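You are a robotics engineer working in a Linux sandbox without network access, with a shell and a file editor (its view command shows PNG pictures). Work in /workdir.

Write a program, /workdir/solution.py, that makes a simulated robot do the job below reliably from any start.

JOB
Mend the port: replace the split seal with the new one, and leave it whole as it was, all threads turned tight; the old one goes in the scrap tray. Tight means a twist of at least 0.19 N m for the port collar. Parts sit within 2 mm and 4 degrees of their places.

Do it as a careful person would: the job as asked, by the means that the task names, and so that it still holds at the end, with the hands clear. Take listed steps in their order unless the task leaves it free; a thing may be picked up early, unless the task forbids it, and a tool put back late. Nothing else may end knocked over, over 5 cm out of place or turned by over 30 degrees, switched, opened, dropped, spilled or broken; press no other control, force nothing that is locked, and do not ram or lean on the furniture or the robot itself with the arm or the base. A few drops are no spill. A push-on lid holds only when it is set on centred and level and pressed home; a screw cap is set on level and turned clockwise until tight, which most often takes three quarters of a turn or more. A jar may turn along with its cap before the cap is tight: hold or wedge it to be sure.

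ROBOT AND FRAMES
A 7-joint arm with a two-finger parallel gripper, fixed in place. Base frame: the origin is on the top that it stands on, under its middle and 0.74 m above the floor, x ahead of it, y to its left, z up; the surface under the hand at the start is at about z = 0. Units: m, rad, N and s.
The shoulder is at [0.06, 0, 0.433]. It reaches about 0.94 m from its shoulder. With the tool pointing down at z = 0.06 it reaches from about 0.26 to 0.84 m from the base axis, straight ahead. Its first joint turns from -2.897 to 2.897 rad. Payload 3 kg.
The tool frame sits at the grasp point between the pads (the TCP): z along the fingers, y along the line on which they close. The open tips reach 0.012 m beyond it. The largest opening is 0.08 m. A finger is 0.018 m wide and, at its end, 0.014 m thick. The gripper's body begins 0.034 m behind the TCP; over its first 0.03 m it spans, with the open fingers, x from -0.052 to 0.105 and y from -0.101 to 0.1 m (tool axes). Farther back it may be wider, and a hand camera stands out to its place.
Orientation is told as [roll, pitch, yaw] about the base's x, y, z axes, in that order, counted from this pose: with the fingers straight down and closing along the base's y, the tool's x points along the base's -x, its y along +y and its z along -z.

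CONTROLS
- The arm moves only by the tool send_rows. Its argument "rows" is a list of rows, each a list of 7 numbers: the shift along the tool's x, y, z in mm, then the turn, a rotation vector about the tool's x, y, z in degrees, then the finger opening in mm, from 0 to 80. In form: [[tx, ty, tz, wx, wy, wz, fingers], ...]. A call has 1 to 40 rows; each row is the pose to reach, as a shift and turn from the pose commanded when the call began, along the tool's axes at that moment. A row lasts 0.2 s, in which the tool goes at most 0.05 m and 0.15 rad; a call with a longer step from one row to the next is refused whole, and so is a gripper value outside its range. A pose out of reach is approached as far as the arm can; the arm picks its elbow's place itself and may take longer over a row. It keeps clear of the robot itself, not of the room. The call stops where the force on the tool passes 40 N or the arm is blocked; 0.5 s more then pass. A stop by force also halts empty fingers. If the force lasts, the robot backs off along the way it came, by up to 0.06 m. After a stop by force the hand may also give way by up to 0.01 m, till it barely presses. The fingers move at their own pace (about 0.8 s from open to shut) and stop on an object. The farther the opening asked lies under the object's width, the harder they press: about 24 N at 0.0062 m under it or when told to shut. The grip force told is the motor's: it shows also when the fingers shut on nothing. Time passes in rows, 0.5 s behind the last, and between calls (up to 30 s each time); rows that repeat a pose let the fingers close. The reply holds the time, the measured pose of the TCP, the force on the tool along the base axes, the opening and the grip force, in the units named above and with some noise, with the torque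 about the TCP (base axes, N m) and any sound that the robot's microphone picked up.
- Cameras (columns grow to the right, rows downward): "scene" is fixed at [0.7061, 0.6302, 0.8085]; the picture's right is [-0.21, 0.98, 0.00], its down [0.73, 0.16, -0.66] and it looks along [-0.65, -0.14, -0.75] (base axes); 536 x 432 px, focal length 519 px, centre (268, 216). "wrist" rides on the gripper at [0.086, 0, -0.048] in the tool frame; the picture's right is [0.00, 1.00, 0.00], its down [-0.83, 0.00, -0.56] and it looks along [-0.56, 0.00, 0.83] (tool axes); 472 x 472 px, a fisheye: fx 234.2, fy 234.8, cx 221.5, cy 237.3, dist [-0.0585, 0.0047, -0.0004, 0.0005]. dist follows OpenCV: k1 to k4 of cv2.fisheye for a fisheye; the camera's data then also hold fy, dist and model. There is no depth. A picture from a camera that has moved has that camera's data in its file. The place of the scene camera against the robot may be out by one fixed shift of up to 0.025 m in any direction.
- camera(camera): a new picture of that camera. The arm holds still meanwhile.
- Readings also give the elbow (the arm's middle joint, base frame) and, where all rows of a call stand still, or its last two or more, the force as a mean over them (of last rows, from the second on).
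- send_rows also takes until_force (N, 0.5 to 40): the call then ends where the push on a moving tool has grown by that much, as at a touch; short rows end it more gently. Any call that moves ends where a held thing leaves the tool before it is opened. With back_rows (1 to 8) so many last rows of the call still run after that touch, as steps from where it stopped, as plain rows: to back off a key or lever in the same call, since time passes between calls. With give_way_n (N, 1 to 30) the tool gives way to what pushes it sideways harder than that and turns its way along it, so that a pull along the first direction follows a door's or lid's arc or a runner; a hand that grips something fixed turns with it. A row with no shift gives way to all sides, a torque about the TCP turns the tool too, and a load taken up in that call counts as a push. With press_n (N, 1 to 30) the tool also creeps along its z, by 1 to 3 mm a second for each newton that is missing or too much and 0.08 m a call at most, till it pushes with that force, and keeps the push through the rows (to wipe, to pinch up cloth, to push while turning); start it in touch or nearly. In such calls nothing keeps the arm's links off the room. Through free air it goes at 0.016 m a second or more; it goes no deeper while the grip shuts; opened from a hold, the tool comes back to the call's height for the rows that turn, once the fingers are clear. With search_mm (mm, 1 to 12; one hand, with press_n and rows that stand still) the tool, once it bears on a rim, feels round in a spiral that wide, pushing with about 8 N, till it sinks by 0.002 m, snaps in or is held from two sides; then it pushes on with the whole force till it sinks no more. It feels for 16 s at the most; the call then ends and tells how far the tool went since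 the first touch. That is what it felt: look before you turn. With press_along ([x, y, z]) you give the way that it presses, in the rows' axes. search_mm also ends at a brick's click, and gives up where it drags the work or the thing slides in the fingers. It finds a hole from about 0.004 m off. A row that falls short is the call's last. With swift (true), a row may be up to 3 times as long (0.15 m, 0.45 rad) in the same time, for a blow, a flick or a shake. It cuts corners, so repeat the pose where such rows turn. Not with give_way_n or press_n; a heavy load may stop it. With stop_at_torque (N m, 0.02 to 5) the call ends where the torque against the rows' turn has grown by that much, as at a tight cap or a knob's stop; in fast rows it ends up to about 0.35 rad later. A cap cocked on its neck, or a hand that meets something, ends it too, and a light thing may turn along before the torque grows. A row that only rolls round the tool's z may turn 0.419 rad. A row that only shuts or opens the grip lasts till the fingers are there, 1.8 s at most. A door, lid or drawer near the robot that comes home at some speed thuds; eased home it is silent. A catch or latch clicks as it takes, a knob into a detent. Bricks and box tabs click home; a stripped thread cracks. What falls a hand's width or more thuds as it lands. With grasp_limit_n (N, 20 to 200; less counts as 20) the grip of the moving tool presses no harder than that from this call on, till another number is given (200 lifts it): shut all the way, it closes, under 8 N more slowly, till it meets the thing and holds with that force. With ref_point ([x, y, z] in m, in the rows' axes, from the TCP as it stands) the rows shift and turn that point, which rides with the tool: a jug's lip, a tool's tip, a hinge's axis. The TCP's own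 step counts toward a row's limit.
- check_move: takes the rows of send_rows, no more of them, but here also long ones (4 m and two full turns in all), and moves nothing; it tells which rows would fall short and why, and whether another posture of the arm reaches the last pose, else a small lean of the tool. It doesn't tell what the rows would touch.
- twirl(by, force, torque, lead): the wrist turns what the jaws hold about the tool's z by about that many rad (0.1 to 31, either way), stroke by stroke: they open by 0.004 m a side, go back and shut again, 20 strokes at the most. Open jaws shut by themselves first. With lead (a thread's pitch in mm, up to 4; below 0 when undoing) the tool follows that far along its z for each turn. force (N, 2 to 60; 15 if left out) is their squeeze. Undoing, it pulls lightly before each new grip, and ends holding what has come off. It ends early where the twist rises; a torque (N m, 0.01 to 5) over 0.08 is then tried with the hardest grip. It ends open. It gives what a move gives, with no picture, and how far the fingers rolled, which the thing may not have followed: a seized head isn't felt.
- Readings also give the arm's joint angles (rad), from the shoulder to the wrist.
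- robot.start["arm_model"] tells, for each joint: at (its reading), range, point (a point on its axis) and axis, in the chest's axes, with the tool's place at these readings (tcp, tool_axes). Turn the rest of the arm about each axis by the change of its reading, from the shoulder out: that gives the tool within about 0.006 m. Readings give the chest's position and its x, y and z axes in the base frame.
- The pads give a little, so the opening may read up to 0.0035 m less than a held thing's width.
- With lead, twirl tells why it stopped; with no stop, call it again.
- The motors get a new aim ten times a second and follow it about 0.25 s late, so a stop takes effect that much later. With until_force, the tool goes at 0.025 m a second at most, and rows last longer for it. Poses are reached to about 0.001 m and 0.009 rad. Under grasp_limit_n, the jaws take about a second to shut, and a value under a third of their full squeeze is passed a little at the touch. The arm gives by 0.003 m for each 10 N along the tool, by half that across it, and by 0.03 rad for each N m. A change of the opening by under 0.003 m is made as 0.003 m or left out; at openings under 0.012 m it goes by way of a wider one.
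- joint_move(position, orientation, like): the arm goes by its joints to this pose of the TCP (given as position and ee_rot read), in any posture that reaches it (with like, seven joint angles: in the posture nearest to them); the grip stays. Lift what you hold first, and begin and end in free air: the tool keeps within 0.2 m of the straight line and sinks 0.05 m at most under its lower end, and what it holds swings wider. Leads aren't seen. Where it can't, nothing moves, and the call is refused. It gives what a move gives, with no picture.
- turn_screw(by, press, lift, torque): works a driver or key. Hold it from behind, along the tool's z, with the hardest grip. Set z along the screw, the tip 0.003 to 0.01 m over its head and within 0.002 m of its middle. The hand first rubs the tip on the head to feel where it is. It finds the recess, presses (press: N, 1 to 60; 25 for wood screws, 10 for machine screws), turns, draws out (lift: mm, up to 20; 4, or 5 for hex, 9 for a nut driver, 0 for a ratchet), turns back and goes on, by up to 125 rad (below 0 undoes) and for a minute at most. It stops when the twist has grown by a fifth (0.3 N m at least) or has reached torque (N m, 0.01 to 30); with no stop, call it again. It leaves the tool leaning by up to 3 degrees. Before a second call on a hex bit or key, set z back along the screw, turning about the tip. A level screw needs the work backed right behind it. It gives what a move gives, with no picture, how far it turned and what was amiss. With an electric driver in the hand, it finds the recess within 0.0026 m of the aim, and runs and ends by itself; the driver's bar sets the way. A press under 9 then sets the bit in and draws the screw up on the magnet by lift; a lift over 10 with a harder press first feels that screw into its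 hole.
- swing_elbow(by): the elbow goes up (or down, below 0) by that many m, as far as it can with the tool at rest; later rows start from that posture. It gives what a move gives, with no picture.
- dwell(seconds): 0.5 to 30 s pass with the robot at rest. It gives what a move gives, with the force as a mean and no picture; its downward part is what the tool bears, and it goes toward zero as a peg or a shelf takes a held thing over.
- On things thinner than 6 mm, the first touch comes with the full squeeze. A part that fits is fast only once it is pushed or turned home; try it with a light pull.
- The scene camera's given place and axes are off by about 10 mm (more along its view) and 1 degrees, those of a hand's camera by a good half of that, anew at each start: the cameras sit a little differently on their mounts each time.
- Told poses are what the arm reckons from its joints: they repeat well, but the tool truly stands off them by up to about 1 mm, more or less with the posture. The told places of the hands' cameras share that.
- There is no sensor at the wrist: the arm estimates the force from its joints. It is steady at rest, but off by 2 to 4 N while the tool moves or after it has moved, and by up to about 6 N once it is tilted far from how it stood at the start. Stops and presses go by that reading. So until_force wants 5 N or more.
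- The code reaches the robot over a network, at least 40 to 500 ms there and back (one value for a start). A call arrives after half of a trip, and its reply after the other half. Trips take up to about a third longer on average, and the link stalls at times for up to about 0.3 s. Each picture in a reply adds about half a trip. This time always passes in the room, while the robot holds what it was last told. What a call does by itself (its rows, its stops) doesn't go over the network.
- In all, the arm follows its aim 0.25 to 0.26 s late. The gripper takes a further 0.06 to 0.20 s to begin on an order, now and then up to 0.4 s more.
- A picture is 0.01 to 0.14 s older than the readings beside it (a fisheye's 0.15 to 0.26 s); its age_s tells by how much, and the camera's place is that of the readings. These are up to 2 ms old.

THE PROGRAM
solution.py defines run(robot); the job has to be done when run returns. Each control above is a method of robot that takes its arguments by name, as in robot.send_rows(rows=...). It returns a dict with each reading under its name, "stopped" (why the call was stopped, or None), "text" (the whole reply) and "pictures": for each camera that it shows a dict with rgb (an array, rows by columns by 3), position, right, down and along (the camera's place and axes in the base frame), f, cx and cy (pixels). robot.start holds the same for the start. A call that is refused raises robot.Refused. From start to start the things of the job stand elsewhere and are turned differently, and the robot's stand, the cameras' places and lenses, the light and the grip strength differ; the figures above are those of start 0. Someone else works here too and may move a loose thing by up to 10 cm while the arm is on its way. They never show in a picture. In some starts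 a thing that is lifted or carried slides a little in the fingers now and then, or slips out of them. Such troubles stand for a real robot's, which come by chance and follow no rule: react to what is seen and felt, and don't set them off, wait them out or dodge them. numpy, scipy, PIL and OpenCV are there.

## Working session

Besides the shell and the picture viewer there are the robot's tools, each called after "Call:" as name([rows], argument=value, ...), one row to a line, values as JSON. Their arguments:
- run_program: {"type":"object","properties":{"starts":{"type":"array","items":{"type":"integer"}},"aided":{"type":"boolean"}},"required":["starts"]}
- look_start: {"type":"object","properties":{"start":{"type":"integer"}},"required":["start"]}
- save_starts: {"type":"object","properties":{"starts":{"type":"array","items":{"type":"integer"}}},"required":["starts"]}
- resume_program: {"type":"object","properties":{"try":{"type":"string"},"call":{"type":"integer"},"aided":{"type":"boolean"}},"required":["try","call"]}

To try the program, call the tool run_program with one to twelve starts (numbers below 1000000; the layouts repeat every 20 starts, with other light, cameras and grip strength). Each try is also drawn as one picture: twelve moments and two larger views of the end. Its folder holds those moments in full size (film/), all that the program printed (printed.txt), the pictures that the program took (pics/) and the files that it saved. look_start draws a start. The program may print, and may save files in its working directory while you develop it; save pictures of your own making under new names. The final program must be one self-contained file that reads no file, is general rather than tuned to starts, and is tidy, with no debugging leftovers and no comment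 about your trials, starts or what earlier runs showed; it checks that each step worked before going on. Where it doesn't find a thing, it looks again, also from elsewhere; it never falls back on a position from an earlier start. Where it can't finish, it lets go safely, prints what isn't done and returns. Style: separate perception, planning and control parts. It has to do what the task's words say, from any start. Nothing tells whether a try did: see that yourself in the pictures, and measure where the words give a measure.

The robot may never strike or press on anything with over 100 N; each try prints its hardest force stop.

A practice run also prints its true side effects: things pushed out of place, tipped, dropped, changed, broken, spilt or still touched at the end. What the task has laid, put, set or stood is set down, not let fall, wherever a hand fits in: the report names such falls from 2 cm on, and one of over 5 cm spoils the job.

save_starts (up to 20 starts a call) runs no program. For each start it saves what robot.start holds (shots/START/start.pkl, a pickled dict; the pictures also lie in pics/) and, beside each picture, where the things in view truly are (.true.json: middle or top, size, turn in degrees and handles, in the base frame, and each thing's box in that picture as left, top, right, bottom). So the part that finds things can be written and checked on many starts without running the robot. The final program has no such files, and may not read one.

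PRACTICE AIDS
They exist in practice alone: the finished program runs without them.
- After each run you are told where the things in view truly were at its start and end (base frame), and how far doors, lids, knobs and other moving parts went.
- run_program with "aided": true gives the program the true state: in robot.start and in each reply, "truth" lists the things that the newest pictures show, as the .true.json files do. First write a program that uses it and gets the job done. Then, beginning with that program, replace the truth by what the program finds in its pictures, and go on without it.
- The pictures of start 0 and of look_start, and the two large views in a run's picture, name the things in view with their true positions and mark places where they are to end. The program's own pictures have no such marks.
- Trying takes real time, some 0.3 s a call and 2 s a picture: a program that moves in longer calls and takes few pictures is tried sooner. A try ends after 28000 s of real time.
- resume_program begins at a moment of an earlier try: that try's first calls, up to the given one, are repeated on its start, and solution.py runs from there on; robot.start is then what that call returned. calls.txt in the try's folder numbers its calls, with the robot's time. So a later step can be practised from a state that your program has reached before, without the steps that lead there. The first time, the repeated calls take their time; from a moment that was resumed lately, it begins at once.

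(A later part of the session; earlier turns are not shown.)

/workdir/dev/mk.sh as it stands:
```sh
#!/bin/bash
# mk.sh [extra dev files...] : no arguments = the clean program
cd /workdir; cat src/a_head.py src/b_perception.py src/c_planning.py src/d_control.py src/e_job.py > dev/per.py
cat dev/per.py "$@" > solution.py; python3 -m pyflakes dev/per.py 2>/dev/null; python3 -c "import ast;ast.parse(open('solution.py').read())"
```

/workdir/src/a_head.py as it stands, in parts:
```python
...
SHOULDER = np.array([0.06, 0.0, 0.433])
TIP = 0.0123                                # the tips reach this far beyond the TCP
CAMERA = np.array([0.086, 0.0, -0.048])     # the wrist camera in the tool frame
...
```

```bash
cd /workdir && cat src/c_planning.py src/d_control.py
```

```text
# =============================================================================
# Planning
# =============================================================================

REACH = (0.22, 0.77)        # level distance of the TCP from the shoulder
WRIST_MIDDLE = 0.785        # yaw, counted from the arm's bearing, in the middle of the wrist's range
WRIST_PLAY = 2.55           # how far the hand may turn from there
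YAWS = np.linspace(0, 2 * np.pi, 24, endpoint=False)
LEVEL = np.radians(7)       # a part that seems tilted by less lies level
MOST_LEAN = np.radians(42)

Solid = namedtuple("Solid", "centre axes half round")   # a box, or a cylinder along its z
Grasp = namedtuple("Grasp", "pose opening")
Hold = namedtuple("Hold", "part spot opening")          # the spot is in the tool frame


def block(middle, yaw, half, bottom, top):
    return Solid(at_height(middle, (bottom + top) / 2), turn(yaw * UP), np.array([*half, (top - bottom) / 2]), False)


def cylinder(spot, radius, height):
    return Solid(spot.centre, turn(swing(UP, spot.axis)), np.array([radius, height / 2]), True)


def distance(solid, points):
    local = abs((points - solid.centre) @ solid.axes)
    if solid.round:
        local = np.stack([norm(local[..., :2]), local[..., 2]], -1)
    excess = local - solid.half
    return norm(np.maximum(excess, 0)) + np.minimum(excess.max(-1), 0)


def clearance(solids, points):
    return np.min([distance(solid, points) for solid in solids], 0)


class Bench:
    """What is known of the things on the bench."""

    def __init__(self):
        self.port = None        # the port's axis, at z = 0
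        self.yaw = 0.0          # of the long sides of housing and board
        self.leaflet = None     # the direction in which it stands
        self.tray = None
        self.spots = {}         # where each part that is not in the hand was last

    def seat(self, part):
        return Spot(at_height(self.port, part.seat), UP)

    def floors(self):
        """The solids whose tops things can lie on."""
        solids = [block(SHOULDER, 0.0, (1.2, 1.2), -0.1, 0.0)]
        if self.port is not None:
            solids += [block(self.port, self.yaw, BOARD_HALF, -0.1, BOARD_TOP),
                       block(self.port, self.yaw, HOUSING_HALF, 0.0, HOUSING_TOP)]
        if self.tray is not None:
            solids.append(block(self.tray.centre, self.tray.yaw, (TRAY_HALF, TRAY_HALF), 0.0, TRAY_FLOOR))
        return solids

    def obstacles(self, without=None):
        solids = [block((-0.02, 0.037), 0.0, (0.18, 0.185), 0.0, 0.102),     # the robot's stand
                  cylinder(Spot(at_height(SHOULDER, 0.25), UP), 0.11, 0.5)]
        solids += [cylinder(spot, part.radius, part.height) for part, spot in self.spots.items() if part != without]
        if self.port is not None:
            solids += [block(self.port, self.yaw, NEST_HALF, 0.0, NEST_TOP),
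                       block(self.port, self.yaw, HOUSING_HALF, 0.0, HOUSING_TOP),
                       cylinder(self.seat(NECK), NECK.radius, NECK.height)]
        if self.tray is not None:
            solids += [block(self.tray.centre + (TRAY_HALF - 0.002) * heading(side), side, (0.003, TRAY_HALF),
                             0.0, TRAY_RIM) for side in self.tray.yaw + np.arange(4) * np.pi / 2]
        if self.leaflet is not None:
            axes = turn(0.33 * np.cross(UP, self.leaflet)) @ turn(np.arctan2(*self.leaflet[1::-1]) * UP)
            half = np.array([0.03, 0.3, 0.15])
            solids.append(Solid(self.port + 0.148 * self.leaflet + axes @ (half * (1, 0, 1)), axes, half, False))
        return solids

    def floor(self, points):
        """The height of what lies under each point."""
        heights = np.zeros(points.shape[:-1])
        for solid in self.floors():
            under = (abs((points - solid.centre) @ solid.axes)[..., :2] < solid.half[:2]).all(-1)
            heights = np.where(under, np.maximum(heights, solid.centre[2] + solid.half[2]), heights)
        return heights

    def resting(self, part, points):
        """The middle of the part lying level at each point."""
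        heights = self.floor(points) + part.foot + part.height / 2
        heights = np.where(apart(points, self.port) < 0.02, part.seat, heights)
        return np.concatenate([points[..., :2], heights[..., None]], -1)

    def on_port(self, part, spot):
        """Whether the part is on its seat, or only needs pressing or screwing down."""
        return apart(spot.centre, self.port) < 0.003 and abs(spot.centre[2] - part.seat) < 0.007 \
            and tilt(spot.axis) < 1.5 * LEVEL

    def in_tray(self, spot):
        return self.tray is not None and spot.centre[2] < TRAY_RIM and \
            abs((spot.centre - self.tray.centre) @ turn(self.tray.yaw * UP))[:2].max() < TRAY_HALF - 0.015

    def lies_flat(self, part, spot):
        return tilt(spot.axis) < LEVEL and abs(spot.centre[2] - self.resting(part, spot.centre)[2]) < 0.003

    def lies_aside(self, part, spot):
        return self.lies_flat(part, spot) and not self.in_tray(spot) \
            and self.floor(spot.centre) < HOUSING_TOP


def bearing(position):
    return np.arctan2(position[1] - SHOULDER[1], position[0] - SHOULDER[0])


def unwound(yaw, position):
    """The value of a yaw that lies within the wrist's range at this position."""
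    middle = bearing(position) + WRIST_MIDDLE
    return middle + wrap(yaw - middle)


def between(start, goal, shares):
    """Poses on the way from start to goal, turning the way that the wrist allows."""
    (yaw0, lean0), (yaw1, lean1) = yaw_and_lean(start), yaw_and_lean(goal)
    yaw0, yaw1 = unwound(yaw0, start.position), unwound(yaw1, goal.position)
    return [Pose(start.position + share * (goal.position - start.position),
                 turn(lean0 + share * (lean1 - lean0)) @ turn((yaw0 + share * (yaw1 - yaw0)) * UP) @ HAND_DOWN)
            for share in shares]


def turning(start, goal):
    """The angle that the hand turns through between two poses."""
    (yaw0, lean0), (yaw1, lean1) = yaw_and_lean(start), yaw_and_lean(goal)
    return np.hypot(unwound(yaw1, goal.position) - unwound(yaw0, start.position), norm(lean1 - lean0))


def reachable(pose):
    yaw, lean = yaw_and_lean(pose)
    wrist = pose.position - 0.2 * pose.axes[:, 2]
    return (REACH[0] < apart(wrist, SHOULDER) < REACH[1] and norm(lean) <= MOST_LEAN
            and abs(wrap(yaw - bearing(wrist) - WRIST_MIDDLE)) < WRIST_PLAY)


def carried(pose, spot):
    """A spot given in the tool frame, in the base frame."""
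    return Spot(pose.position + pose.axes @ spot.centre, pose.axes @ spot.axis)


def part_points(part, spot):
    radial = heading(YAWS) @ turn(swing(UP, spot.axis)).T * part.radius
    return np.vstack([spot.centre + radial + spot.axis * (part.height / 2 + part.foot) * end for end in (-1, 1)])


def in_sight(solids, pose, part, spot):
    """The share of the part that the wrist camera sees past the solids."""
    eye = pose.position + pose.axes @ CAMERA
    targets = part_points(part, spot)[len(YAWS)::2]
    lines = targets + np.linspace(0.06, 0.7, 12)[:, None, None] * (eye - targets)
    return (clearance(solids, lines).min(0) > 0).mean()


def choose(bench, now, options, opening, without=None, way=None):
    """The best of (pose, cost) options for the hand, or None if none is free.

    Room round the hand counts for a pose and turning from `now` against it.
    With `way`, the hand also has to be free that far back along its fingers.
    """
    obstacles, floors = bench.obstacles(without), bench.floors()
    pieces = hand_pieces(opening)
    fingers, body = np.vstack(pieces[:4]), np.vstack(pieces[4:] + [HAND_BACK])
    if way is not None:
        fingers = np.vstack([fingers - share * way * UP for share in (0.0, 0.33, 0.66, 1.0)])
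    best, best_cost = None, np.inf
    for pose, cost in options:
        cost += 0.1 * turning(now, pose)
        if cost >= best_cost or not reachable(pose):
            continue
        tips = pose.position + fingers @ pose.axes.T
        finger_room = clearance(obstacles, tips).min()
        body_room = clearance(obstacles + floors, pose.position + body @ pose.axes.T).min()
        if finger_room > 0.0005 and body_room > 0.003 and clearance(floors, tips).min() > 0:
            cost += max(0.0, 1 - finger_room / 0.006) + max(0.0, 1 - body_room / 0.02)
            if cost < best_cost:
                best, best_cost = pose, cost
    return best


def overhead_pose(bench, now, target, height, opening):
    """A pose with the wrist camera straight over the target, as low from `height` on as is free."""
    for z in np.arange(height, 0.45, 0.03):
        poses = [upright(at_height(target, z) + CAMERA[0] * heading(yaw), yaw) for yaw in YAWS]
        pose = choose(bench, now, [(pose, 0.0) for pose in poses], opening)
        if pose is not None:
            return pose
    return None


def aslant_pose(bench, now, part, spot, opening):
    """A pose with the fingers over the part and the wrist camera's sight of it free."""
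    obstacles = bench.obstacles(part)
    for z in part_points(part, spot)[:, 2].max() + np.arange(0.04, 0.25, 0.025):
        poses = [upright(at_height(spot.centre, z), yaw) for yaw in YAWS]
        sights = [in_sight(obstacles, pose, part, spot) for pose in poses]
        pose = choose(bench, now, [(pose, 3 * (1 - sight)) for pose, sight in zip(poses, sights) if sight > 0.7],
                      opening)
        if pose is not None:
            return pose
    return None


def grip_offset(part):
    """How far the TCP stands from the part's axis, along the tool's y."""
    return part.radius - 0.0025 if part.soft else 0.0


def plan_grasp(bench, now, part, spot):
    """A free grasp: across a hard part or on the wall of a soft one, square to it where possible."""
    frame = turn(swing(UP, spot.axis))
    floors = bench.floors()
    for opening in (0.016, 0.013) if part.soft else 2 * part.radius + np.array([0.015, 0.007]):
        tips = np.vstack(hand_pieces(opening)[:4])
        options = []
        for closing in heading(YAWS) @ frame.T:
            steepest = unit(-UP + closing * closing[2])
            for share in (0.0,) if tilt(spot.axis) < LEVEL else (0.0, 0.5, 1.0):
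                approach = turn(share * swing(-spot.axis, steepest)) @ -spot.axis
                skew = np.arccos(np.clip(-approach @ spot.axis, -1, 1))
                past_middle = (part.depth - part.height / 2) * np.cos(skew) + 0.004 * np.sin(skew)
                pose = Pose(spot.centre + grip_offset(part) * closing + (past_middle - TIP) * approach,
                            np.column_stack([np.cross(closing, approach), closing, approach]))
                short = max(0.0, 0.001 - clearance(floors, pose.position + tips @ pose.axes.T).min())
                if short < 0.003 and not (part.soft and skew > 0.7):
                    options.append((backed(pose, short * 1.2), 1.5 * skew + 0.5 * tilt(-approach) + 300 * short))
        pose = choose(bench, now, options, opening, part, way=0.03)
        if pose is not None:
            return Grasp(pose, opening)
    return None


def hold_of(part, spot, pose, opening):
    """Where a part comes to lie in the hand when the fingers shut on it."""
    centre, axis = (spot.centre - pose.position) @ pose.axes, spot.axis @ pose.axes
    return Hold(part, Spot(centre * (1, 0, 1) - (0, grip_offset(part), 0), unit(axis * (1, 0, 1))), opening)


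def laying_poses(hold, point):
    """(pose, cost) options that bring the held part down on a point of a floor, level if they can."""
    part, options = hold.part, []
    righting = swing(HAND_DOWN @ hold.spot.axis, UP)
    for share in (1.0,) if norm(righting) < LEVEL else (1.0, 0.75, 0.5, 0.25, 0.0):
        for yaw in YAWS:
            axes = turn(yaw * UP) @ turn(share * righting) @ HAND_DOWN
            spot = carried(Pose(np.zeros(3), axes), hold.spot)
            lowest = part_points(part, spot)[:, 2].min()
            options.append((Pose(point - at_height(spot.centre, lowest), axes), 3 * tilt(spot.axis)))
    return options


def plan_set_aside(bench, now, hold, view):
    """A pose that sets the held part on bare board, near the port yet well clear of everything."""
    part = hold.part
    places = grid(at_height(bench.port, BOARD_TOP), 0.25, 0.0125).reshape(-1, 3)
    inside = np.array(BOARD_HALF) - part.radius - abs((places - bench.port) @ turn(bench.yaw * UP))[:, :2]
    room = clearance(bench.obstacles(), places + 0.005 * UP) - part.radius
    cost = (apart(places, bench.port) + 2 * np.maximum(0.04 - room, 0)
            + 2 * np.maximum(0.03 - inside.min(1), 0) + 0.05 * ~bare_board(view, places, part.radius + 0.005))
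    usable = (inside.min(1) > 0.008) & (room > 0.015)
    for place in places[usable][np.argsort(cost[usable])][:40]:
        pose = choose(bench, now, laying_poses(hold, place), hold.opening, way=0.03)
        if pose is not None:
            return pose
    return None


def plan_route(bench, start, goal, opening, hold):
    """Up, across and down, at the least height that keeps the hand and its load clear."""
    points = np.vstack(hand_pieces(opening) + [HAND_BACK] + ([part_points(hold.part, hold.spot)] if hold else []))
    solids = bench.obstacles() + bench.floors()
    count = int(max(apart(start.position, goal.position) / 0.015, turning(start, goal) / 0.15)) + 2
    way = between(start, goal, np.linspace(0, 1, count))
    swept = np.vstack([at_height(pose.position, 0.0) + points @ pose.axes.T for pose in way])
    height = max(start.position[2], goal.position[2])
    while height < 0.45:
        lack = 0.010 - clearance(solids, swept + height * UP).min()
        if lack <= 0:
            break
        height += max(lack, 0.004)
    return [Pose(at_height(pose.position, height), pose.axes) for pose in (start, goal)] + [goal]


def search_stations(bench, middle):
    """(place, height) for views over ever more of the bench, beginning round `middle`."""
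    along, across = heading(bench.yaw), heading(bench.yaw + np.pi / 2)
    places = [bench.port + x * along + y * across
              for x in (-0.3, -0.18, -0.06, 0.06, 0.18, 0.3) for y in (-0.22, -0.08, 0.08)]
    if bench.leaflet is not None and bench.leaflet @ across < 0:
        places = [2 * bench.port - place for place in places]
    places.sort(key=lambda place: apart(place, middle))
    return [(middle, 0.2), (bench.port, 0.33)] + [(place, 0.17) for place in places]


# =============================================================================
# Control
# =============================================================================

class Setback(Exception):
    """A step went wrong in a way that is worth another try."""


class Slipped(Setback):
    """The held part left the fingers."""


class Unfinished(Exception):
    """The job cannot go on."""


class Arm:
    """Moves the tool to poses in the base frame.

    Rows count from the pose last commanded, which the robot does not tell, so
    `aim` keeps track of it.
    """

    def __init__(self, robot):
        self.robot = robot
        self.reading = robot.start
        self.opening = robot.start["finger_gap"]
        self.aim = self.pose

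    @property
    def pose(self):
        return Pose(np.array(self.reading["position"], float),
                    Rotation.from_euler("xyz", self.reading["ee_rot"]).as_matrix() @ HAND_DOWN)

    @property
    def gap(self):
        return self.reading["finger_gap"]

    def send(self, poses, **options):
        """Run through the poses; returns whether the call was stopped."""
        rows = [[*1000 * (pose.position - self.aim.position) @ self.aim.axes,
                 *Rotation.from_matrix(self.aim.axes.T @ pose.axes).as_rotvec(degrees=True), 1000 * self.opening]
                for pose in poses]
        try:
            self.reading = self.robot.send_rows(rows=np.round(rows, 4).tolist(), **options)
        except self.robot.Refused as refusal:
            raise Setback(f"a move was refused ({refusal})") from refusal
        stopped = self.reading["stopped"]
        self.aim = self.pose if stopped or "press_n" in options else poses[-1]
        if stopped and "left the tool" in stopped:
            raise Slipped("the part slipped out of the fingers")
        return bool(stopped)

    def move(self, goal, pace=0.04, spin=0.14, **options):
        """Go straight to a pose at `pace` and `spin` a row at most; returns whether it was stopped."""
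        angle = turning(self.aim, goal)
        count = int(np.ceil(max(norm(goal.position - self.aim.position) / pace, angle / spin, 1)))
        if count > 40 or angle > 3.1:
            halfway, = between(self.aim, goal, [0.5])
            return self.move(halfway, pace, spin, **options) or self.move(goal, pace, spin, **options)
        return self.send(between(self.aim, goal, np.arange(1, count + 1) / count), **options)

    def travel(self, goal, pace=0.04):
        """Go to a pose through free air, and set `aim` right by where the tool arrives."""
        if norm(goal.position - self.aim.position) < 0.001 and turning(self.aim, goal) < 0.01:
            return
        if self.move(goal, pace):
            raise Setback(f"the arm was stopped on its way ({self.reading['stopped']})")
        off, askew = norm(self.pose.position - goal.position), turning(goal, self.pose)
        self.aim, = between(goal, self.pose, [1.0 if off > 0.0015 or askew > 0.015 else 0.4])
        if off > 0.008 or askew > 0.08:
            raise Setback("a pose was out of reach")

    def feel(self, goal):
        """Go slowly toward a pose until something is touched; returns how far short the tool stays."""
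        if self.move(goal, 0.002, until_force=5):
            return max(norm(goal.position - self.pose.position), 1e-6)
        return 0.0

    def press(self, force):
        self.send([self.aim] * 10, press_n=force)

    def roll(self, angle, spin, **options):
        """Turn about the vertical as a nut on the port's thread does; returns whether it was stopped."""
        goal = Pose(self.aim.position + angle * THREAD_PITCH / (2 * np.pi) * UP, turn(angle * UP) @ self.aim.axes)
        return self.move(goal, spin=spin, **options)

    def open(self, opening):
        if abs(opening - self.opening) > 0.001:
            self.opening = opening
            self.send([self.aim])

    def shut(self, force):
        self.opening = 0.0
        self.send([self.aim] * 2, grasp_limit_n=force)

    def rest(self):
        self.reading = self.robot.dwell(seconds=0.5)

    def twist(self):
        """The torque against turning clockwise, as seen from above."""
        return self.reading["moment"][2]

    def picture(self, camera):
        self.rest()
        return self.robot.camera(camera=camera)["pictures"][camera]
```

```bash
cd /workdir && cat src/e_job.py
```

```text
# =============================================================================
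# The job
# =============================================================================

SURVEY_HEIGHT = 0.36        # of the TCP: above the leaflet
STROKE = 3.0                # how far the collar is turned with one grip
TIGHT = 0.45                # N m read at the hand: the twist asked for plus the reading's error
TRIES = 12


class Job:
    def __init__(self, robot):
        self.arm = Arm(robot)
        self.bench = Bench()
        self.mount, self.grey = np.zeros(6), NEUTRAL
        self.overview = None        # a view of the whole board
        self.hold = None
        self.tops = {}              # the height of the tips on each layer of the port as it was
        self.to_do = ["take the port apart", "put the split seal in the scrap tray",
                      "fit the new seal, the window and the pressure ring", "screw the collar on tight"]

    # ---- the course of the job ----

    def run(self):
        self.persist(self.get_bearings)
        for part in (COLLAR, RING, WINDOW):
            self.persist(self.lay_aside, part)
        self.to_do.pop(0)
        self.persist(self.scrap)
        self.to_do.pop(0)
        self.build()
        self.to_do = ["put the split seal in the scrap tray"]
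        self.persist(self.scrap)
        self.to_do = []

    def attempt(self, step, *arguments):
        """Run a step; after a setback, get the hand free again and return 0."""
        try:
            return step(*arguments)
        except Setback as setback:
            print(f"Trying again: {setback}.")
            self.get_free()
            return 0

    def persist(self, step, *arguments):
        """Repeat a step, which acts or else returns True, until it sees that its aim is met."""
        if not any(self.attempt(step, *arguments) for _ in range(TRIES)):
            raise Unfinished("a step failed again and again")

    def lay_aside(self, part):
        spot = self.find(part)
        if self.bench.lies_aside(part, spot):
            return True
        self.take(part, spot)
        self.set_aside()
        return False

    def scrap(self):
        spot = self.find(SPLIT_SEAL)
        if self.bench.tray is None or apart(spot.centre, self.bench.tray.centre) < 0.15:
            self.find_tray()
        if self.bench.in_tray(spot):
            return True
        self.take(SPLIT_SEAL, spot)
        self.find_tray()
        self.lay(choose(self.bench, self.arm.aim, laying_poses(self.hold, at_height(self.bench.tray.centre, TRAY_FLOOR)),
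                        self.hold.opening, way=0.03))
        return False

    def build(self):
        """Fit the parts in turn, going back a layer whenever the one below turns out to be amiss."""
        layers = [NECK, NEW_SEAL, WINDOW, RING, COLLAR]
        layer = 1
        for _ in range(4 * TRIES):
            layer = max(1, layer + self.attempt(self.fit, layers[layer], layers[layer - 1]))
            if layer == len(layers):
                return
        if layers[layer] == COLLAR:
            self.to_do.pop(0)
        raise Unfinished(f"the {layers[layer].name} would not go home")

    def fit(self, part, base):
        """Returns 1 once the part is seen and felt to be home, -1 if its base is not, and else 0."""
        known = self.bench.spots.get(part)
        ready = (known is None or apart(known.centre, self.bench.port) > 0.05) and self.tops_the_port(base)
        expected_aside = known is None or apart(known.centre, self.bench.port) > 0.05
        spot = self.find(part)
        if self.bench.on_port(part, spot) and self.make_fast(part, spot):
            return 1
        if not ready and apart(spot.centre, self.bench.port) > 0.05 and self.bench.lies_aside(part, spot):
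            return -1 if expected_aside else 0
        self.take(part, self.bench.spots[part])
        if ready and tilt(spot.axis) < LEVEL:
            self.put_on_port()
        else:
            self.set_aside()
        return 0

    def get_free(self):
        """Set down what the hand still holds, open it and lift it off."""
        for _ in range(3):
            try:
                if self.hold is not None:
                    self.set_aside()
                self.arm.open(max(self.arm.opening, min(self.arm.gap + 0.012, 0.08)))
                self.arm.travel(shifted(self.arm.aim, 0.02 * UP), 0.01)
                return
            except Setback as setback:
                print(f"While getting the hand free: {setback}.")

    def withdraw(self):
        self.get_free()
        try:
            self.arm.travel(Pose(at_height(self.arm.aim.position, SURVEY_HEIGHT), self.arm.aim.axes))
        except Setback as setback:
            print(f"The hand could not withdraw: {setback}.")

    # ---- looking ----

    def look(self):
        return View(self.arm.picture("wrist"), self.mount, self.grey, self.arm.pose, self.arm.gap)

    def look_from(self, pose):
        if pose is None:
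            raise Setback("there is no free place to look from")
        self.go(pose)
        return self.look()

    def overhead(self, target, height):
        return overhead_pose(self.bench, self.arm.aim, target, height, self.arm.opening)

    def close_over(self, point):
        return self.overhead(point, max(point[2] + 0.06, 0.11))

    def get_bearings(self):
        """Find the housing, calibrate the wrist camera on its collar and survey the board."""
        arm, bench = self.arm, self.bench
        arm.travel(Pose(at_height(arm.aim.position, max(arm.aim.position[2], SURVEY_HEIGHT)), arm.aim.axes))
        view, housing = self.find_housing()
        self.grey = view.grey = board_grey(view, housing.centre)
        bench.port, bench.yaw = at_height(housing.centre, 0.0), housing.yaw
        bench.leaflet = leaflet_side(view, bench.port, bench.yaw)
        bench.spots = {part: bench.seat(part) for part in (COLLAR, RING, WINDOW, SPLIT_SEAL)}

        self.mount = np.zeros(6)
        views = []
        for yaw in bearing(bench.port) + WRIST_MIDDLE + np.array([-0.5, 0.0, 0.5]) * np.pi:
            for pose in (upright(at_height(bench.port, 0.15) + CAMERA[0] * heading(yaw), yaw),
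                         upright(at_height(bench.port, 0.13), yaw)):
                if choose(bench, pose, [(pose, 0.0)], arm.opening) is not None:
                    views.append(self.look_from(pose))
        views.append(self.look_from(self.overhead(bench.port, 0.22)))
        self.mount, collar, miss = calibrate(views, bench.seat(COLLAR).centre)
        if miss > 0.6:
            raise Setback("the views of the collar do not agree")
        bench.port = at_height(collar, 0.0)
        bench.spots = {part: bench.seat(part) for part in bench.spots}
        bench.yaw = next(iter(housing_patches(views[-1], bench.port, 0.15)), housing).yaw

        view.mount = self.mount
        self.overview = view
        bench.tray = tray_patch(view, bench.port, 0.45)
        self.find(NEW_SEAL)
        return True

    def find_housing(self):
        """Look where the scene camera shows something like the housing, then all round."""
        hints = [patch.centre for patch in housing_patches(View(self.arm.picture("scene")), SHOULDER, 0.9)]
        hints += [SHOULDER + 0.4 * heading(angle) for angle in (0.0, 0.7, 1.4, 0.7, -0.7, -1.4)]
        for hint in hints:
            for _ in range(3):
                pose = self.overhead(hint, SURVEY_HEIGHT)
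                if pose is None:
                    break
                view = self.look_from(pose)
                patches = housing_patches(view, hint, 0.45)
                if not patches:
                    break
                patch, hint = patches[0], patches[0].centre
                if apart(view.eye, patch.centre) < 0.05:
                    if norm(np.array([patch.length, patch.width]) / 2 - HOUSING_HALF) < 0.01:
                        return view, patch
                    break
        raise Unfinished("the housing is nowhere to be seen")

    def find_tray(self):
        middle = self.bench.port if self.bench.tray is None else self.bench.tray.centre
        for place, height in [(middle, 0.12)] + search_stations(self.bench, middle):
            for _ in range(3):
                pose = self.overhead(place, height)
                if pose is None:
                    break
                view = self.look_from(pose)
                tray = tray_patch(view, place, 0.1 + height)
                if tray is None:
                    break
                self.bench.tray, place, height = tray, tray.centre, 0.12
                if apart(view.eye, tray.centre) < 0.03:
                    return
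        raise Unfinished("the scrap tray is nowhere to be seen")

    def find(self, part):
        """Look for a part where it was last, then further afield; returns its spot."""
        known = self.bench.spots.get(part)
        middle = self.bench.port if known is None else known.centre
        if known is None:
            spot = self.search(part, self.overview, middle, 0.36)
        else:
            view = self.look_from(self.close_over(middle))
            spot = self.inspect(part, known, view) or self.search(part, view, middle, 0.13)
        for place, height in search_stations(self.bench, middle) if spot is None else ():
            pose = self.overhead(place, height)
            spot = pose and self.search(part, self.look_from(pose), place, 1.1 * height)
            if spot:
                break
        if not spot:
            raise Unfinished(f"the {part.name} is nowhere to be seen")
        self.bench.spots[part] = spot
        return spot

    def search(self, part, view, middle, reach):
        """Take a close look at whatever resembles the part in a view."""
        places = self.bench.resting(part, grid(middle, reach, 0.0025).reshape(-1, 3))
        places = places[clearance(self.bench.obstacles(part), places) > 0]
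        fits = [fit_part([view], part, Spot(place, UP), 0.012, np.pi / 2) for place in likely_places(view, part, places, 4)]
        for fit in sorted(fits, key=lambda fit: -fit.edge * fit.colour):
            pose = self.close_over(fit.spot.centre) if fit.edge > 0.25 and fit.colour > 0.3 else None
            spot = pose and self.inspect(part, fit.spot, self.look_from(pose))
            if spot:
                return spot
        return None

    def inspect(self, part, guess, above):
        """The part's spot from a view from above and one from the side, or None if it is not there."""
        fit = fit_part([above], part, guess, 0.012, np.pi / 2)
        pose = aslant_pose(self.bench, self.arm.aim, part, fit.spot, self.arm.opening) if matches(fit) else None
        if pose is None:
            return None
        fit = fit_part([above, self.look_from(pose)], part, Spot(fit.spot.centre, UP), (0.005, 0.005, 0.015), np.pi / 2)
        if not matches(fit):
            return None
        spot = Spot(fit.spot.centre, fit.spot.axis * np.sign(fit.spot.axis[2]))
        if self.bench.lies_flat(part, spot):
            level = refine([above], part, Spot(spot.centre, UP), 0.0).spot
            return Spot(self.bench.resting(part, level.centre), UP)
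        return spot

    def tops_the_port(self, part):
        """Whether this part is the top of the port and in its place; if so, the port's place is renewed."""
        seat = self.bench.seat(part)
        fit = fit_part([self.look_from(self.close_over(seat.centre))], part, seat, (0.005, 0.005, 0.002), 0.0)
        if not matches(fit) or fit.colour < 0.7 or apart(fit.spot.centre, seat.centre) > 0.0035:
            return False
        self.bench.port = at_height(fit.spot.centre, 0.0)
        return True

    # ---- handling ----

    def go(self, goal):
        route = plan_route(self.bench, self.arm.aim, goal, max(self.arm.opening, self.arm.gap), self.hold)
        with self.minding_the_load():
            for pose in route:
                self.arm.travel(pose, 0.025 if self.hold else 0.045)

    @contextmanager
    def minding_the_load(self):
        """If the held part slips out, note that it lies somewhere under the hand."""
        try:
            yield
        except Slipped:
            self.let_go(falls=True)
            raise

    def let_go(self, falls=False):
        if self.hold is not None:
            hold, self.hold = self.hold, None
            centre = carried(self.arm.pose, hold.spot).centre
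            self.bench.spots[hold.part] = Spot(self.bench.resting(hold.part, centre) if falls else centre, UP)
            self.arm.open(hold.opening)

    def reach_over_port(self, height, opening, yaw=None):
        """Bring the open hand over the port, with the TCP at this height."""
        poses = [upright(at_height(self.bench.port, height), each) for each in (YAWS if yaw is None else [yaw])]
        pose = choose(self.bench, self.arm.aim, [(pose, 0.0) for pose in poses], opening)
        if pose is None:
            raise Setback("there is no room over the port")
        self.arm.open(opening)
        self.go(pose)

    def feel_top(self, part, force=0.0):
        """The height at which both tips come to rest on the port's top part, after pressing it with `force`."""
        arm = self.arm
        top = part.seat + part.height / 2 + TIP
        self.reach_over_port(top + 0.016, 0.026)
        above = arm.aim
        touched = arm.feel(shifted(above, -0.019 * UP))
        if touched and force:
            arm.press(force)
            arm.travel(shifted(arm.aim, 0.012 * UP), 0.004)
            touched = arm.feel(shifted(above, -0.019 * UP))
        height = arm.pose.position[2]
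        arm.travel(shifted(arm.aim, 0.015 * UP), 0.005)
        if not touched:
            raise Setback(f"the tips did not meet the {part.name}")
        return height

    def take(self, part, spot):
        arm, bench = self.arm, self.bench
        on_port = bench.on_port(part, spot)
        if on_port and part.seat not in self.tops:
            bench.port = at_height(spot.centre, 0.0)
            self.tops[part.seat] = self.feel_top(part)
        if on_port and part == COLLAR:
            self.unscrew(spot)
        else:
            grasp = plan_grasp(bench, arm.aim, part, spot)
            if grasp is None:
                raise Setback(f"there is no room to take the {part.name}")
            arm.open(grasp.opening)
            self.go(backed(grasp.pose, 0.025))
            arm.travel(backed(grasp.pose, 0.014 + max(part.depth - 0.008, 0)), 0.006)
            if arm.feel(grasp.pose) > (0.004 if part.soft else 0.003):
                raise Setback(f"the fingers met something on their way to the {part.name}")
            self.grip(part)
            self.hold = hold_of(part, spot, arm.pose, grasp.opening)
            if on_port and part.soft and not self.lifts_off():
                self.let_go()
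                raise Setback(f"the {part.name} sticks to the housing")
        del bench.spots[part]
        with self.minding_the_load():
            arm.travel(backed(arm.aim, 0.035 if on_port and part == COLLAR else 0.015), 0.005)

    def grip(self, part):
        self.arm.shut(30 if part == COLLAR else 20)
        if abs(self.arm.gap - (0.004 if part.soft else 2 * part.radius)) > 0.005:
            raise Setback(f"the fingers did not get hold of the {part.name}")

    def lifts_off(self):
        """Lift the held part by less than the nest's depth; if the housing comes along, put it back."""
        before, start = self.look(), self.arm.aim
        with self.minding_the_load():
            self.arm.move(shifted(start, 0.005 * UP), 0.002)
            if not came_along(before, self.look(), "teal", at_height(self.bench.port, HOUSING_TOP), 0.06):
                return True
            self.arm.move(start, 0.002)
        return False

    def lay(self, pose):
        """Bring the held part down at a pose until it touches, let go and lift the hand off."""
        arm = self.arm
        if pose is None:
            raise Setback(f"there is no room to set the {self.hold.part.name} down")
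        self.go(shifted(pose, 0.02 * UP))
        with self.minding_the_load():
            if not arm.feel(shifted(pose, -0.01 * UP)):
                raise Setback(f"the {self.hold.part.name} did not touch down")
        self.release()

    def release(self):
        """Open the fingers and draw them back, making sure that a soft part does not cling to them."""
        arm, part = self.arm, self.hold.part
        self.let_go()
        start = arm.aim
        arm.move(backed(start, part.depth + 0.008), 0.004)
        arm.travel(backed(arm.aim, 0.01), 0.01)

    def set_aside(self):
        self.lay(plan_set_aside(self.bench, self.arm.aim, self.hold, self.overview))

    def put_on_port(self):
        """Lower the held part onto the port, unless it has slid in the fingers."""
        arm, hold, part = self.arm, self.hold, self.hold.part
        underside = at_height(self.bench.port, part.seat - part.height / 2 - part.foot)
        lift = max(spot.centre[2] + other.height / 2 for other, spot in [(NECK, self.bench.seat(NECK)), *self.bench.spots.items()]
                   if apart(spot.centre, underside) < 0.01) + 0.016 - underside[2]
        pose = choose(self.bench, arm.aim, laying_poses(hold, underside + lift * UP), hold.opening)
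        view = self.look_from(pose)
        expected = carried(arm.pose, hold.spot)
        fit = refine([view], part, expected)
        off = fit.spot.centre - expected.centre
        sight = unit(expected.centre - view.eye)
        if not matches(fit) or norm(np.cross(off, sight)) > 0.0012 or abs(off @ sight) > 0.004 \
                or norm(np.cross(fit.spot.axis, expected.axis)) > 0.06:
            raise Setback(f"the {part.name} has slid in the fingers")
        with self.minding_the_load():
            short = arm.feel(shifted(pose, -(lift + 0.003) * UP)) - 0.003
            if short > (0.008 if part == COLLAR else 0.005 if part.soft else 0.002):
                arm.travel(pose, 0.005)
                raise Setback(f"the {part.name} met something on its way down")
        self.release()

    def make_fast(self, part, spot):
        """Press or screw the port's top part home; returns whether it then stands as high as before."""
        if part == COLLAR and not self.screw(spot):
            return False
        force = 28 if part.soft else 0 if part == COLLAR else 8
        return self.feel_top(part, force) < self.tops[part.seat] + 0.001

    # ---- the collar's thread ----

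    def straddle_collar(self, spot, yaw):
        """Bring the open fingers down on either side of the collar on the port."""
        self.bench.port = at_height(spot.centre, 0.0)
        top = spot.centre[2] + COLLAR.height / 2
        self.reach_over_port(top + TIP + 0.012, 2 * COLLAR.radius + 0.014, yaw)
        if self.arm.feel(Pose(at_height(self.bench.port, top - COLLAR.depth + TIP), self.arm.aim.axes)):
            raise Setback("the fingers met something on their way to the collar")

    def turn_back(self, angle):
        """Let go of the collar and turn the open hand round it."""
        self.arm.open(2 * COLLAR.radius + 0.014)
        if self.arm.move(Pose(self.arm.aim.position, turn(angle * UP) @ self.arm.aim.axes), spin=0.4):
            raise Setback("the open hand caught on something")

    def unscrew(self, spot):
        """Turn the collar off its thread; ends holding it, a little lifted."""
        arm = self.arm
        self.straddle_collar(spot, bearing(self.bench.port) + WRIST_MIDDLE - STROKE / 2)
        for stroke in range(1, 17):
            self.grip(COLLAR)
            if arm.roll(STROKE, 0.3):
                raise Setback("the hand was stopped while undoing the collar")
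            if stroke >= 7:
                middle = arm.pose.position + (COLLAR.depth - TIP - COLLAR.height / 2) * UP
                self.hold = hold_of(COLLAR, Spot(middle, UP), arm.pose, 2 * COLLAR.radius + 0.014)
                if self.lifts_off():
                    return
                self.hold = None
            self.turn_back(-STROKE)
        raise Setback("the collar does not come off")

    def screw(self, spot):
        """Turn the collar clockwise until it resists with the twist asked for; returns whether it did."""
        arm = self.arm
        first_yaw = bearing(self.bench.port) + WRIST_MIDDLE + STROKE / 2
        self.straddle_collar(spot, first_yaw)
        tight = False
        for stroke in range(14):
            self.grip(COLLAR)
            stopped = arm.roll(-STROKE, 0.2 if stroke < 5 else 0.076, stop_at_torque=0.28)
            self.turn_back(first_yaw - unwound(yaw_and_lean(arm.aim)[0], arm.aim.position))
            if stopped:
                tight = self.try_twist()
                self.turn_back(first_yaw - unwound(yaw_and_lean(arm.aim)[0], arm.aim.position))
            if tight:
                break
        arm.travel(shifted(arm.aim, (COLLAR.depth + 0.012) * UP), 0.008)
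        return tight

    def try_twist(self):
        """With a new grip, turn the collar on in small steps; returns whether it holds against them."""
        self.grip(COLLAR)
        slack = self.arm.twist()
        for _ in range(20):
            self.arm.roll(-0.015, 0.015)
            if self.arm.twist() - slack > TIGHT:
                return True
        return False


def run(robot):
    job = Job(robot)
    try:
        job.run()
    except Unfinished as reason:
        print(f"Giving up: {reason}.")
    finally:
        job.withdraw()
    print("Not done: " + "; ".join(job.to_do) + "." if job.to_do else "The port is mended.")
```

```bash
cd /workdir && dev/mk.sh dev/dbg.py
```

```text
(no output)
```

Call:
run_program(starts=[6], aided=true)

```text
start 6: the program ran to its end; ended at 8 s after 52 calls; force stops 0; side effects: none; picture: runs/022_start6/film.png
truly, at the start (base frame, m): new seal middle [0.321, 0.263, 0.012], turned -12.0 degrees; port window middle [0.52, 0.24, 0.076], turned 0.0 degrees; silver pressure ring middle [0.52, 0.24, 0.085], turned 0.0 degrees; port collar middle [0.52, 0.24, 0.076], turned 0.0 degrees; scrap tray top [0.72, 0.215, 0.012], turned 0.0 degrees; teal dive housing middle [0.52, 0.24, 0.039], turned 0.0 degrees; housing repair board middle [0.52, 0.245, 0.008], turned 0.0 degrees; scrap tray middle [0.72, 0.215, 0.019], turned 0.0 degrees
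truly, at the end (base frame, m): new seal middle [0.321, 0.263, 0.012], turned -12.0 degrees; port window middle [0.52, 0.24, 0.076], turned 0.0 degrees; silver pressure ring middle [0.52, 0.24, 0.085], turned 0.0 degrees; port collar middle [0.52, 0.24, 0.076], turned 0.0 degrees; scrap tray top [0.72, 0.215, 0.012], turned 0.0 degrees; teal dive housing middle [0.52, 0.24, 0.039], turned 0.0 degrees; housing repair board middle [0.52, 0.245, 0.008], turned 0.0 degrees; scrap tray middle [0.72, 0.215, 0.019], turned 0.0 degrees
d (80.2 is not a number from 0 to 80).
While getting the hand free: a move was refused (80.2 is not a number from 0 to 80).
[c0 p0] get_free  -> None 
[c0 p0] get_bearings  -> EXC Setback('a move was refused (80.2 is not a number from 0 to 80)') 
Trying again: a move was refused (80.2 is not a number from 0 to 80).
While getting the hand free: a move was refused (80.2 is not a number from 0 to 80).
While getting the hand free: a move was refused (80.2 is not a number from 0 to 80).
While getting the hand free: a move was refused (80.2 is not a number from 0 to 80).
[c0 p0] get_free  -> None 
[c0 p0] get_bearings  -> EXC Setback('a move was refused (80.2 is not a number from 0 to 80)') 
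Trying again: a move was refused (80.2 is not a number from 0 to 80).
While getting the hand free: a move was refused (80.2 is not a number from 0 to 80).
While getting the hand free: a move was refused (80.2 is not a number from 0 to 80).
While getting the hand free: a move was refused (80.2 is not a number from 0 to 80).
[c0 p0] get_free  -> None 
[c0 p0] get_bearings  -> EXC Setback('a move was refused (80.2 is not a number from 0 to 80)') 
Trying again: a move was refused (80.2 is not a number from 0 to 80).
While getting the hand free: a move was refused (80.2 is not a number from 0 to 80).
While getting the hand free: a move was refused (80.2 is not a number from 0 to 80).
While getting the hand free: a move was refused (80.2 is not a number from 0 to 80).
[c0 p0] get_free  -> None 
[c0 p0] get_bearings  -> EXC Setback('a move was refused (80.2 is not a number from 0 to 80)') 
Trying again: a move was refused (80.2 is not a number from 0 to 80).
While getting the hand free: a move was refused (80.2 is not a number from 0 to 80).
While getting the hand free: a move was refused (80.2 is not a number from 0 to 80).
While getting the hand free: a move was refused (80.2 is not a number from 0 to 80).
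[c0 p0] get_free  -> None 
Giving up: a step failed again and again.
While getting the hand free: a move was refused (80.2 is not a number from 0 to 80).
While getting the hand free: a move was refused (80.2 is not a number from 0 to 80).
While getting the hand free: a move was refused (80.2 is not a number from 0 to 80).
[c0 p0] get_free  -> None 
The hand could not withdraw: a move was refused (80.2 is not a number from 0 to 80).
Not done: take the port apart; put the split seal in the scrap tray; fit the new seal, the window and the pressure ring; screw the collar on tight.
```

```bash
cd /workdir && sed -i 's/self.opening = robot.start\["finger_gap"\]/self.opening = min(robot.start["finger_gap"], WIDEST)/; ' src/d_control.py && sed -i 's/min(self.arm.gap + 0.012, 0.08)/min(self.arm.gap + 0.012, WIDEST)/' src/e_job.py && sed -i 's/^TIP = 0.0123 /WIDEST = 0.08                               # opening of the fingers\nTIP = 0.0123 /' src/a_head.py && dev/mk.sh dev/dbg.py
```

```text
(no output)
```

Call:
run_program(starts=[6], aided=true)

```text
start 6: the program ran to its end; ended at 1266 s after 1024 calls; force stops 0; side effects: none; picture: runs/023_start6/film.png
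truly, at the start (base frame, m): new seal middle [0.321, 0.263, 0.012], turned -12.0 degrees; port window middle [0.52, 0.24, 0.076], turned 0.0 degrees; silver pressure ring middle [0.52, 0.24, 0.085], turned 0.0 degrees; port collar middle [0.52, 0.24, 0.076], turned 0.0 degrees; scrap tray top [0.72, 0.215, 0.012], turned 0.0 degrees; teal dive housing middle [0.52, 0.24, 0.039], turned 0.0 degrees; housing repair board middle [0.52, 0.245, 0.008], turned 0.0 degrees; scrap tray middle [0.72, 0.215, 0.019], turned 0.0 degrees
truly, at the end (base frame, m): new seal middle [0.522, 0.239, 0.068], turned 30.0 degrees; port window middle [0.62, 0.24, 0.015], turned -14.0 degrees; silver pressure ring middle [0.407, 0.302, 0.012], turned -44.0 degrees; port collar middle [0.395, 0.215, 0.026], turned 116.0 degrees; split seal middle [0.719, 0.214, 0.016], turned -60.0 degrees; scrap tray top [0.721, 0.215, 0.012], turned 0.0 degrees; teal dive housing middle [0.522, 0.24, 0.039], turned 0.0 degrees; housing repair board middle [0.521, 0.245, 0.008], turned 0.0 degrees; housing port leaflet middle [0.5, 0.517, 0.133], turned -4.0 degrees; scrap tray middle [0.721, 0.215, 0.019], turned 0.0 degrees
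 of reach.
[c973 p130] get_free  -> None 
      [c977 p131] fit_part new seal -> [521.4 239.7  67.7] t6.1 e0.89 c1.00 | T [522. 239.  68.] t0
      [c981 p132] fit_part new seal -> [521.6 239.7  68.9] t1.6 e0.78 c1.00 | T [522. 239.  68.] t0
    [c981 p132] inspect new seal -> [521.5 239.6  68. ] t0.0 | T [522. 239.  68.] t0
  [c981 p132] find new seal -> [521.5 239.6  68. ] t0.0 | T [522. 239.  68.] t0
      [c985 p132] feel  -> 0.0033 
    [c987 p132] feel_top new seal -> EXC Setback('a pose was out of reach') | T [522. 239.  68.] t0
  [c987 p132] make_fast new seal -> EXC Setback('a pose was out of reach') | T [522. 239.  68.] t0
[c987 p132] fit new seal -> EXC Setback('a pose was out of reach') | T [522. 239.  68.] t0
Trying again: a pose was out of reach.
[c989 p132] get_free  -> None 
      [c993 p133] fit_part new seal -> [521.5 239.7  67.7] t4.4 e0.90 c1.00 | T [522. 239.  68.] t0
      [c997 p134] fit_part new seal -> [521.6 239.6  68.6] t1.3 e0.79 c1.00 | T [522. 239.  68.] t0
    [c997 p134] inspect new seal -> [521.5 239.6  68. ] t0.0 | T [522. 239.  68.] t0
  [c997 p134] find new seal -> [521.5 239.6  68. ] t0.0 | T [522. 239.  68.] t0
      [c1001 p134] feel  -> 0.0031 
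    [c1003 p134] feel_top new seal -> EXC Setback('a pose was out of reach') | T [522. 239.  68.] t0
  [c1003 p134] make_fast new seal -> EXC Setback('a pose was out of reach') | T [522. 239.  68.] t0
[c1003 p134] fit new seal -> EXC Setback('a pose was out of reach') | T [522. 239.  68.] t0
Trying again: a pose was out of reach.
[c1005 p134] get_free  -> None 
      [c1009 p135] fit_part new seal -> [521.5 239.7  67.8] t8.1 e0.90 c1.00 | T [522. 239.  68.] t0
      [c1013 p136] fit_part new seal -> [521.7 239.6  69.1] t1.5 e0.76 c1.00 | T [522. 239.  68.] t0
    [c1013 p136] inspect new seal -> [521.6 239.7  68. ] t0.0 | T [522. 239.  68.] t0
  [c1013 p136] find new seal -> [521.6 239.7  68. ] t0.0 | T [522. 239.  68.] t0
      [c1017 p136] feel  -> 0.0032 
    [c1019 p136] feel_top new seal -> EXC Setback('a pose was out of reach') | T [522. 239.  68.] t0
  [c1019 p136] make_fast new seal -> EXC Setback('a pose was out of reach') | T [522. 239.  68.] t0
[c1019 p136] fit new seal -> EXC Setback('a pose was out of reach') | T [522. 239.  68.] t0
Trying again: a pose was out of reach.
[c1021 p136] get_free  -> None 
Giving up: the new seal would not go home.
[c1023 p136] get_free  -> None 
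Not done: fit the new seal, the window and the pressure ring; screw the collar on tight.
```

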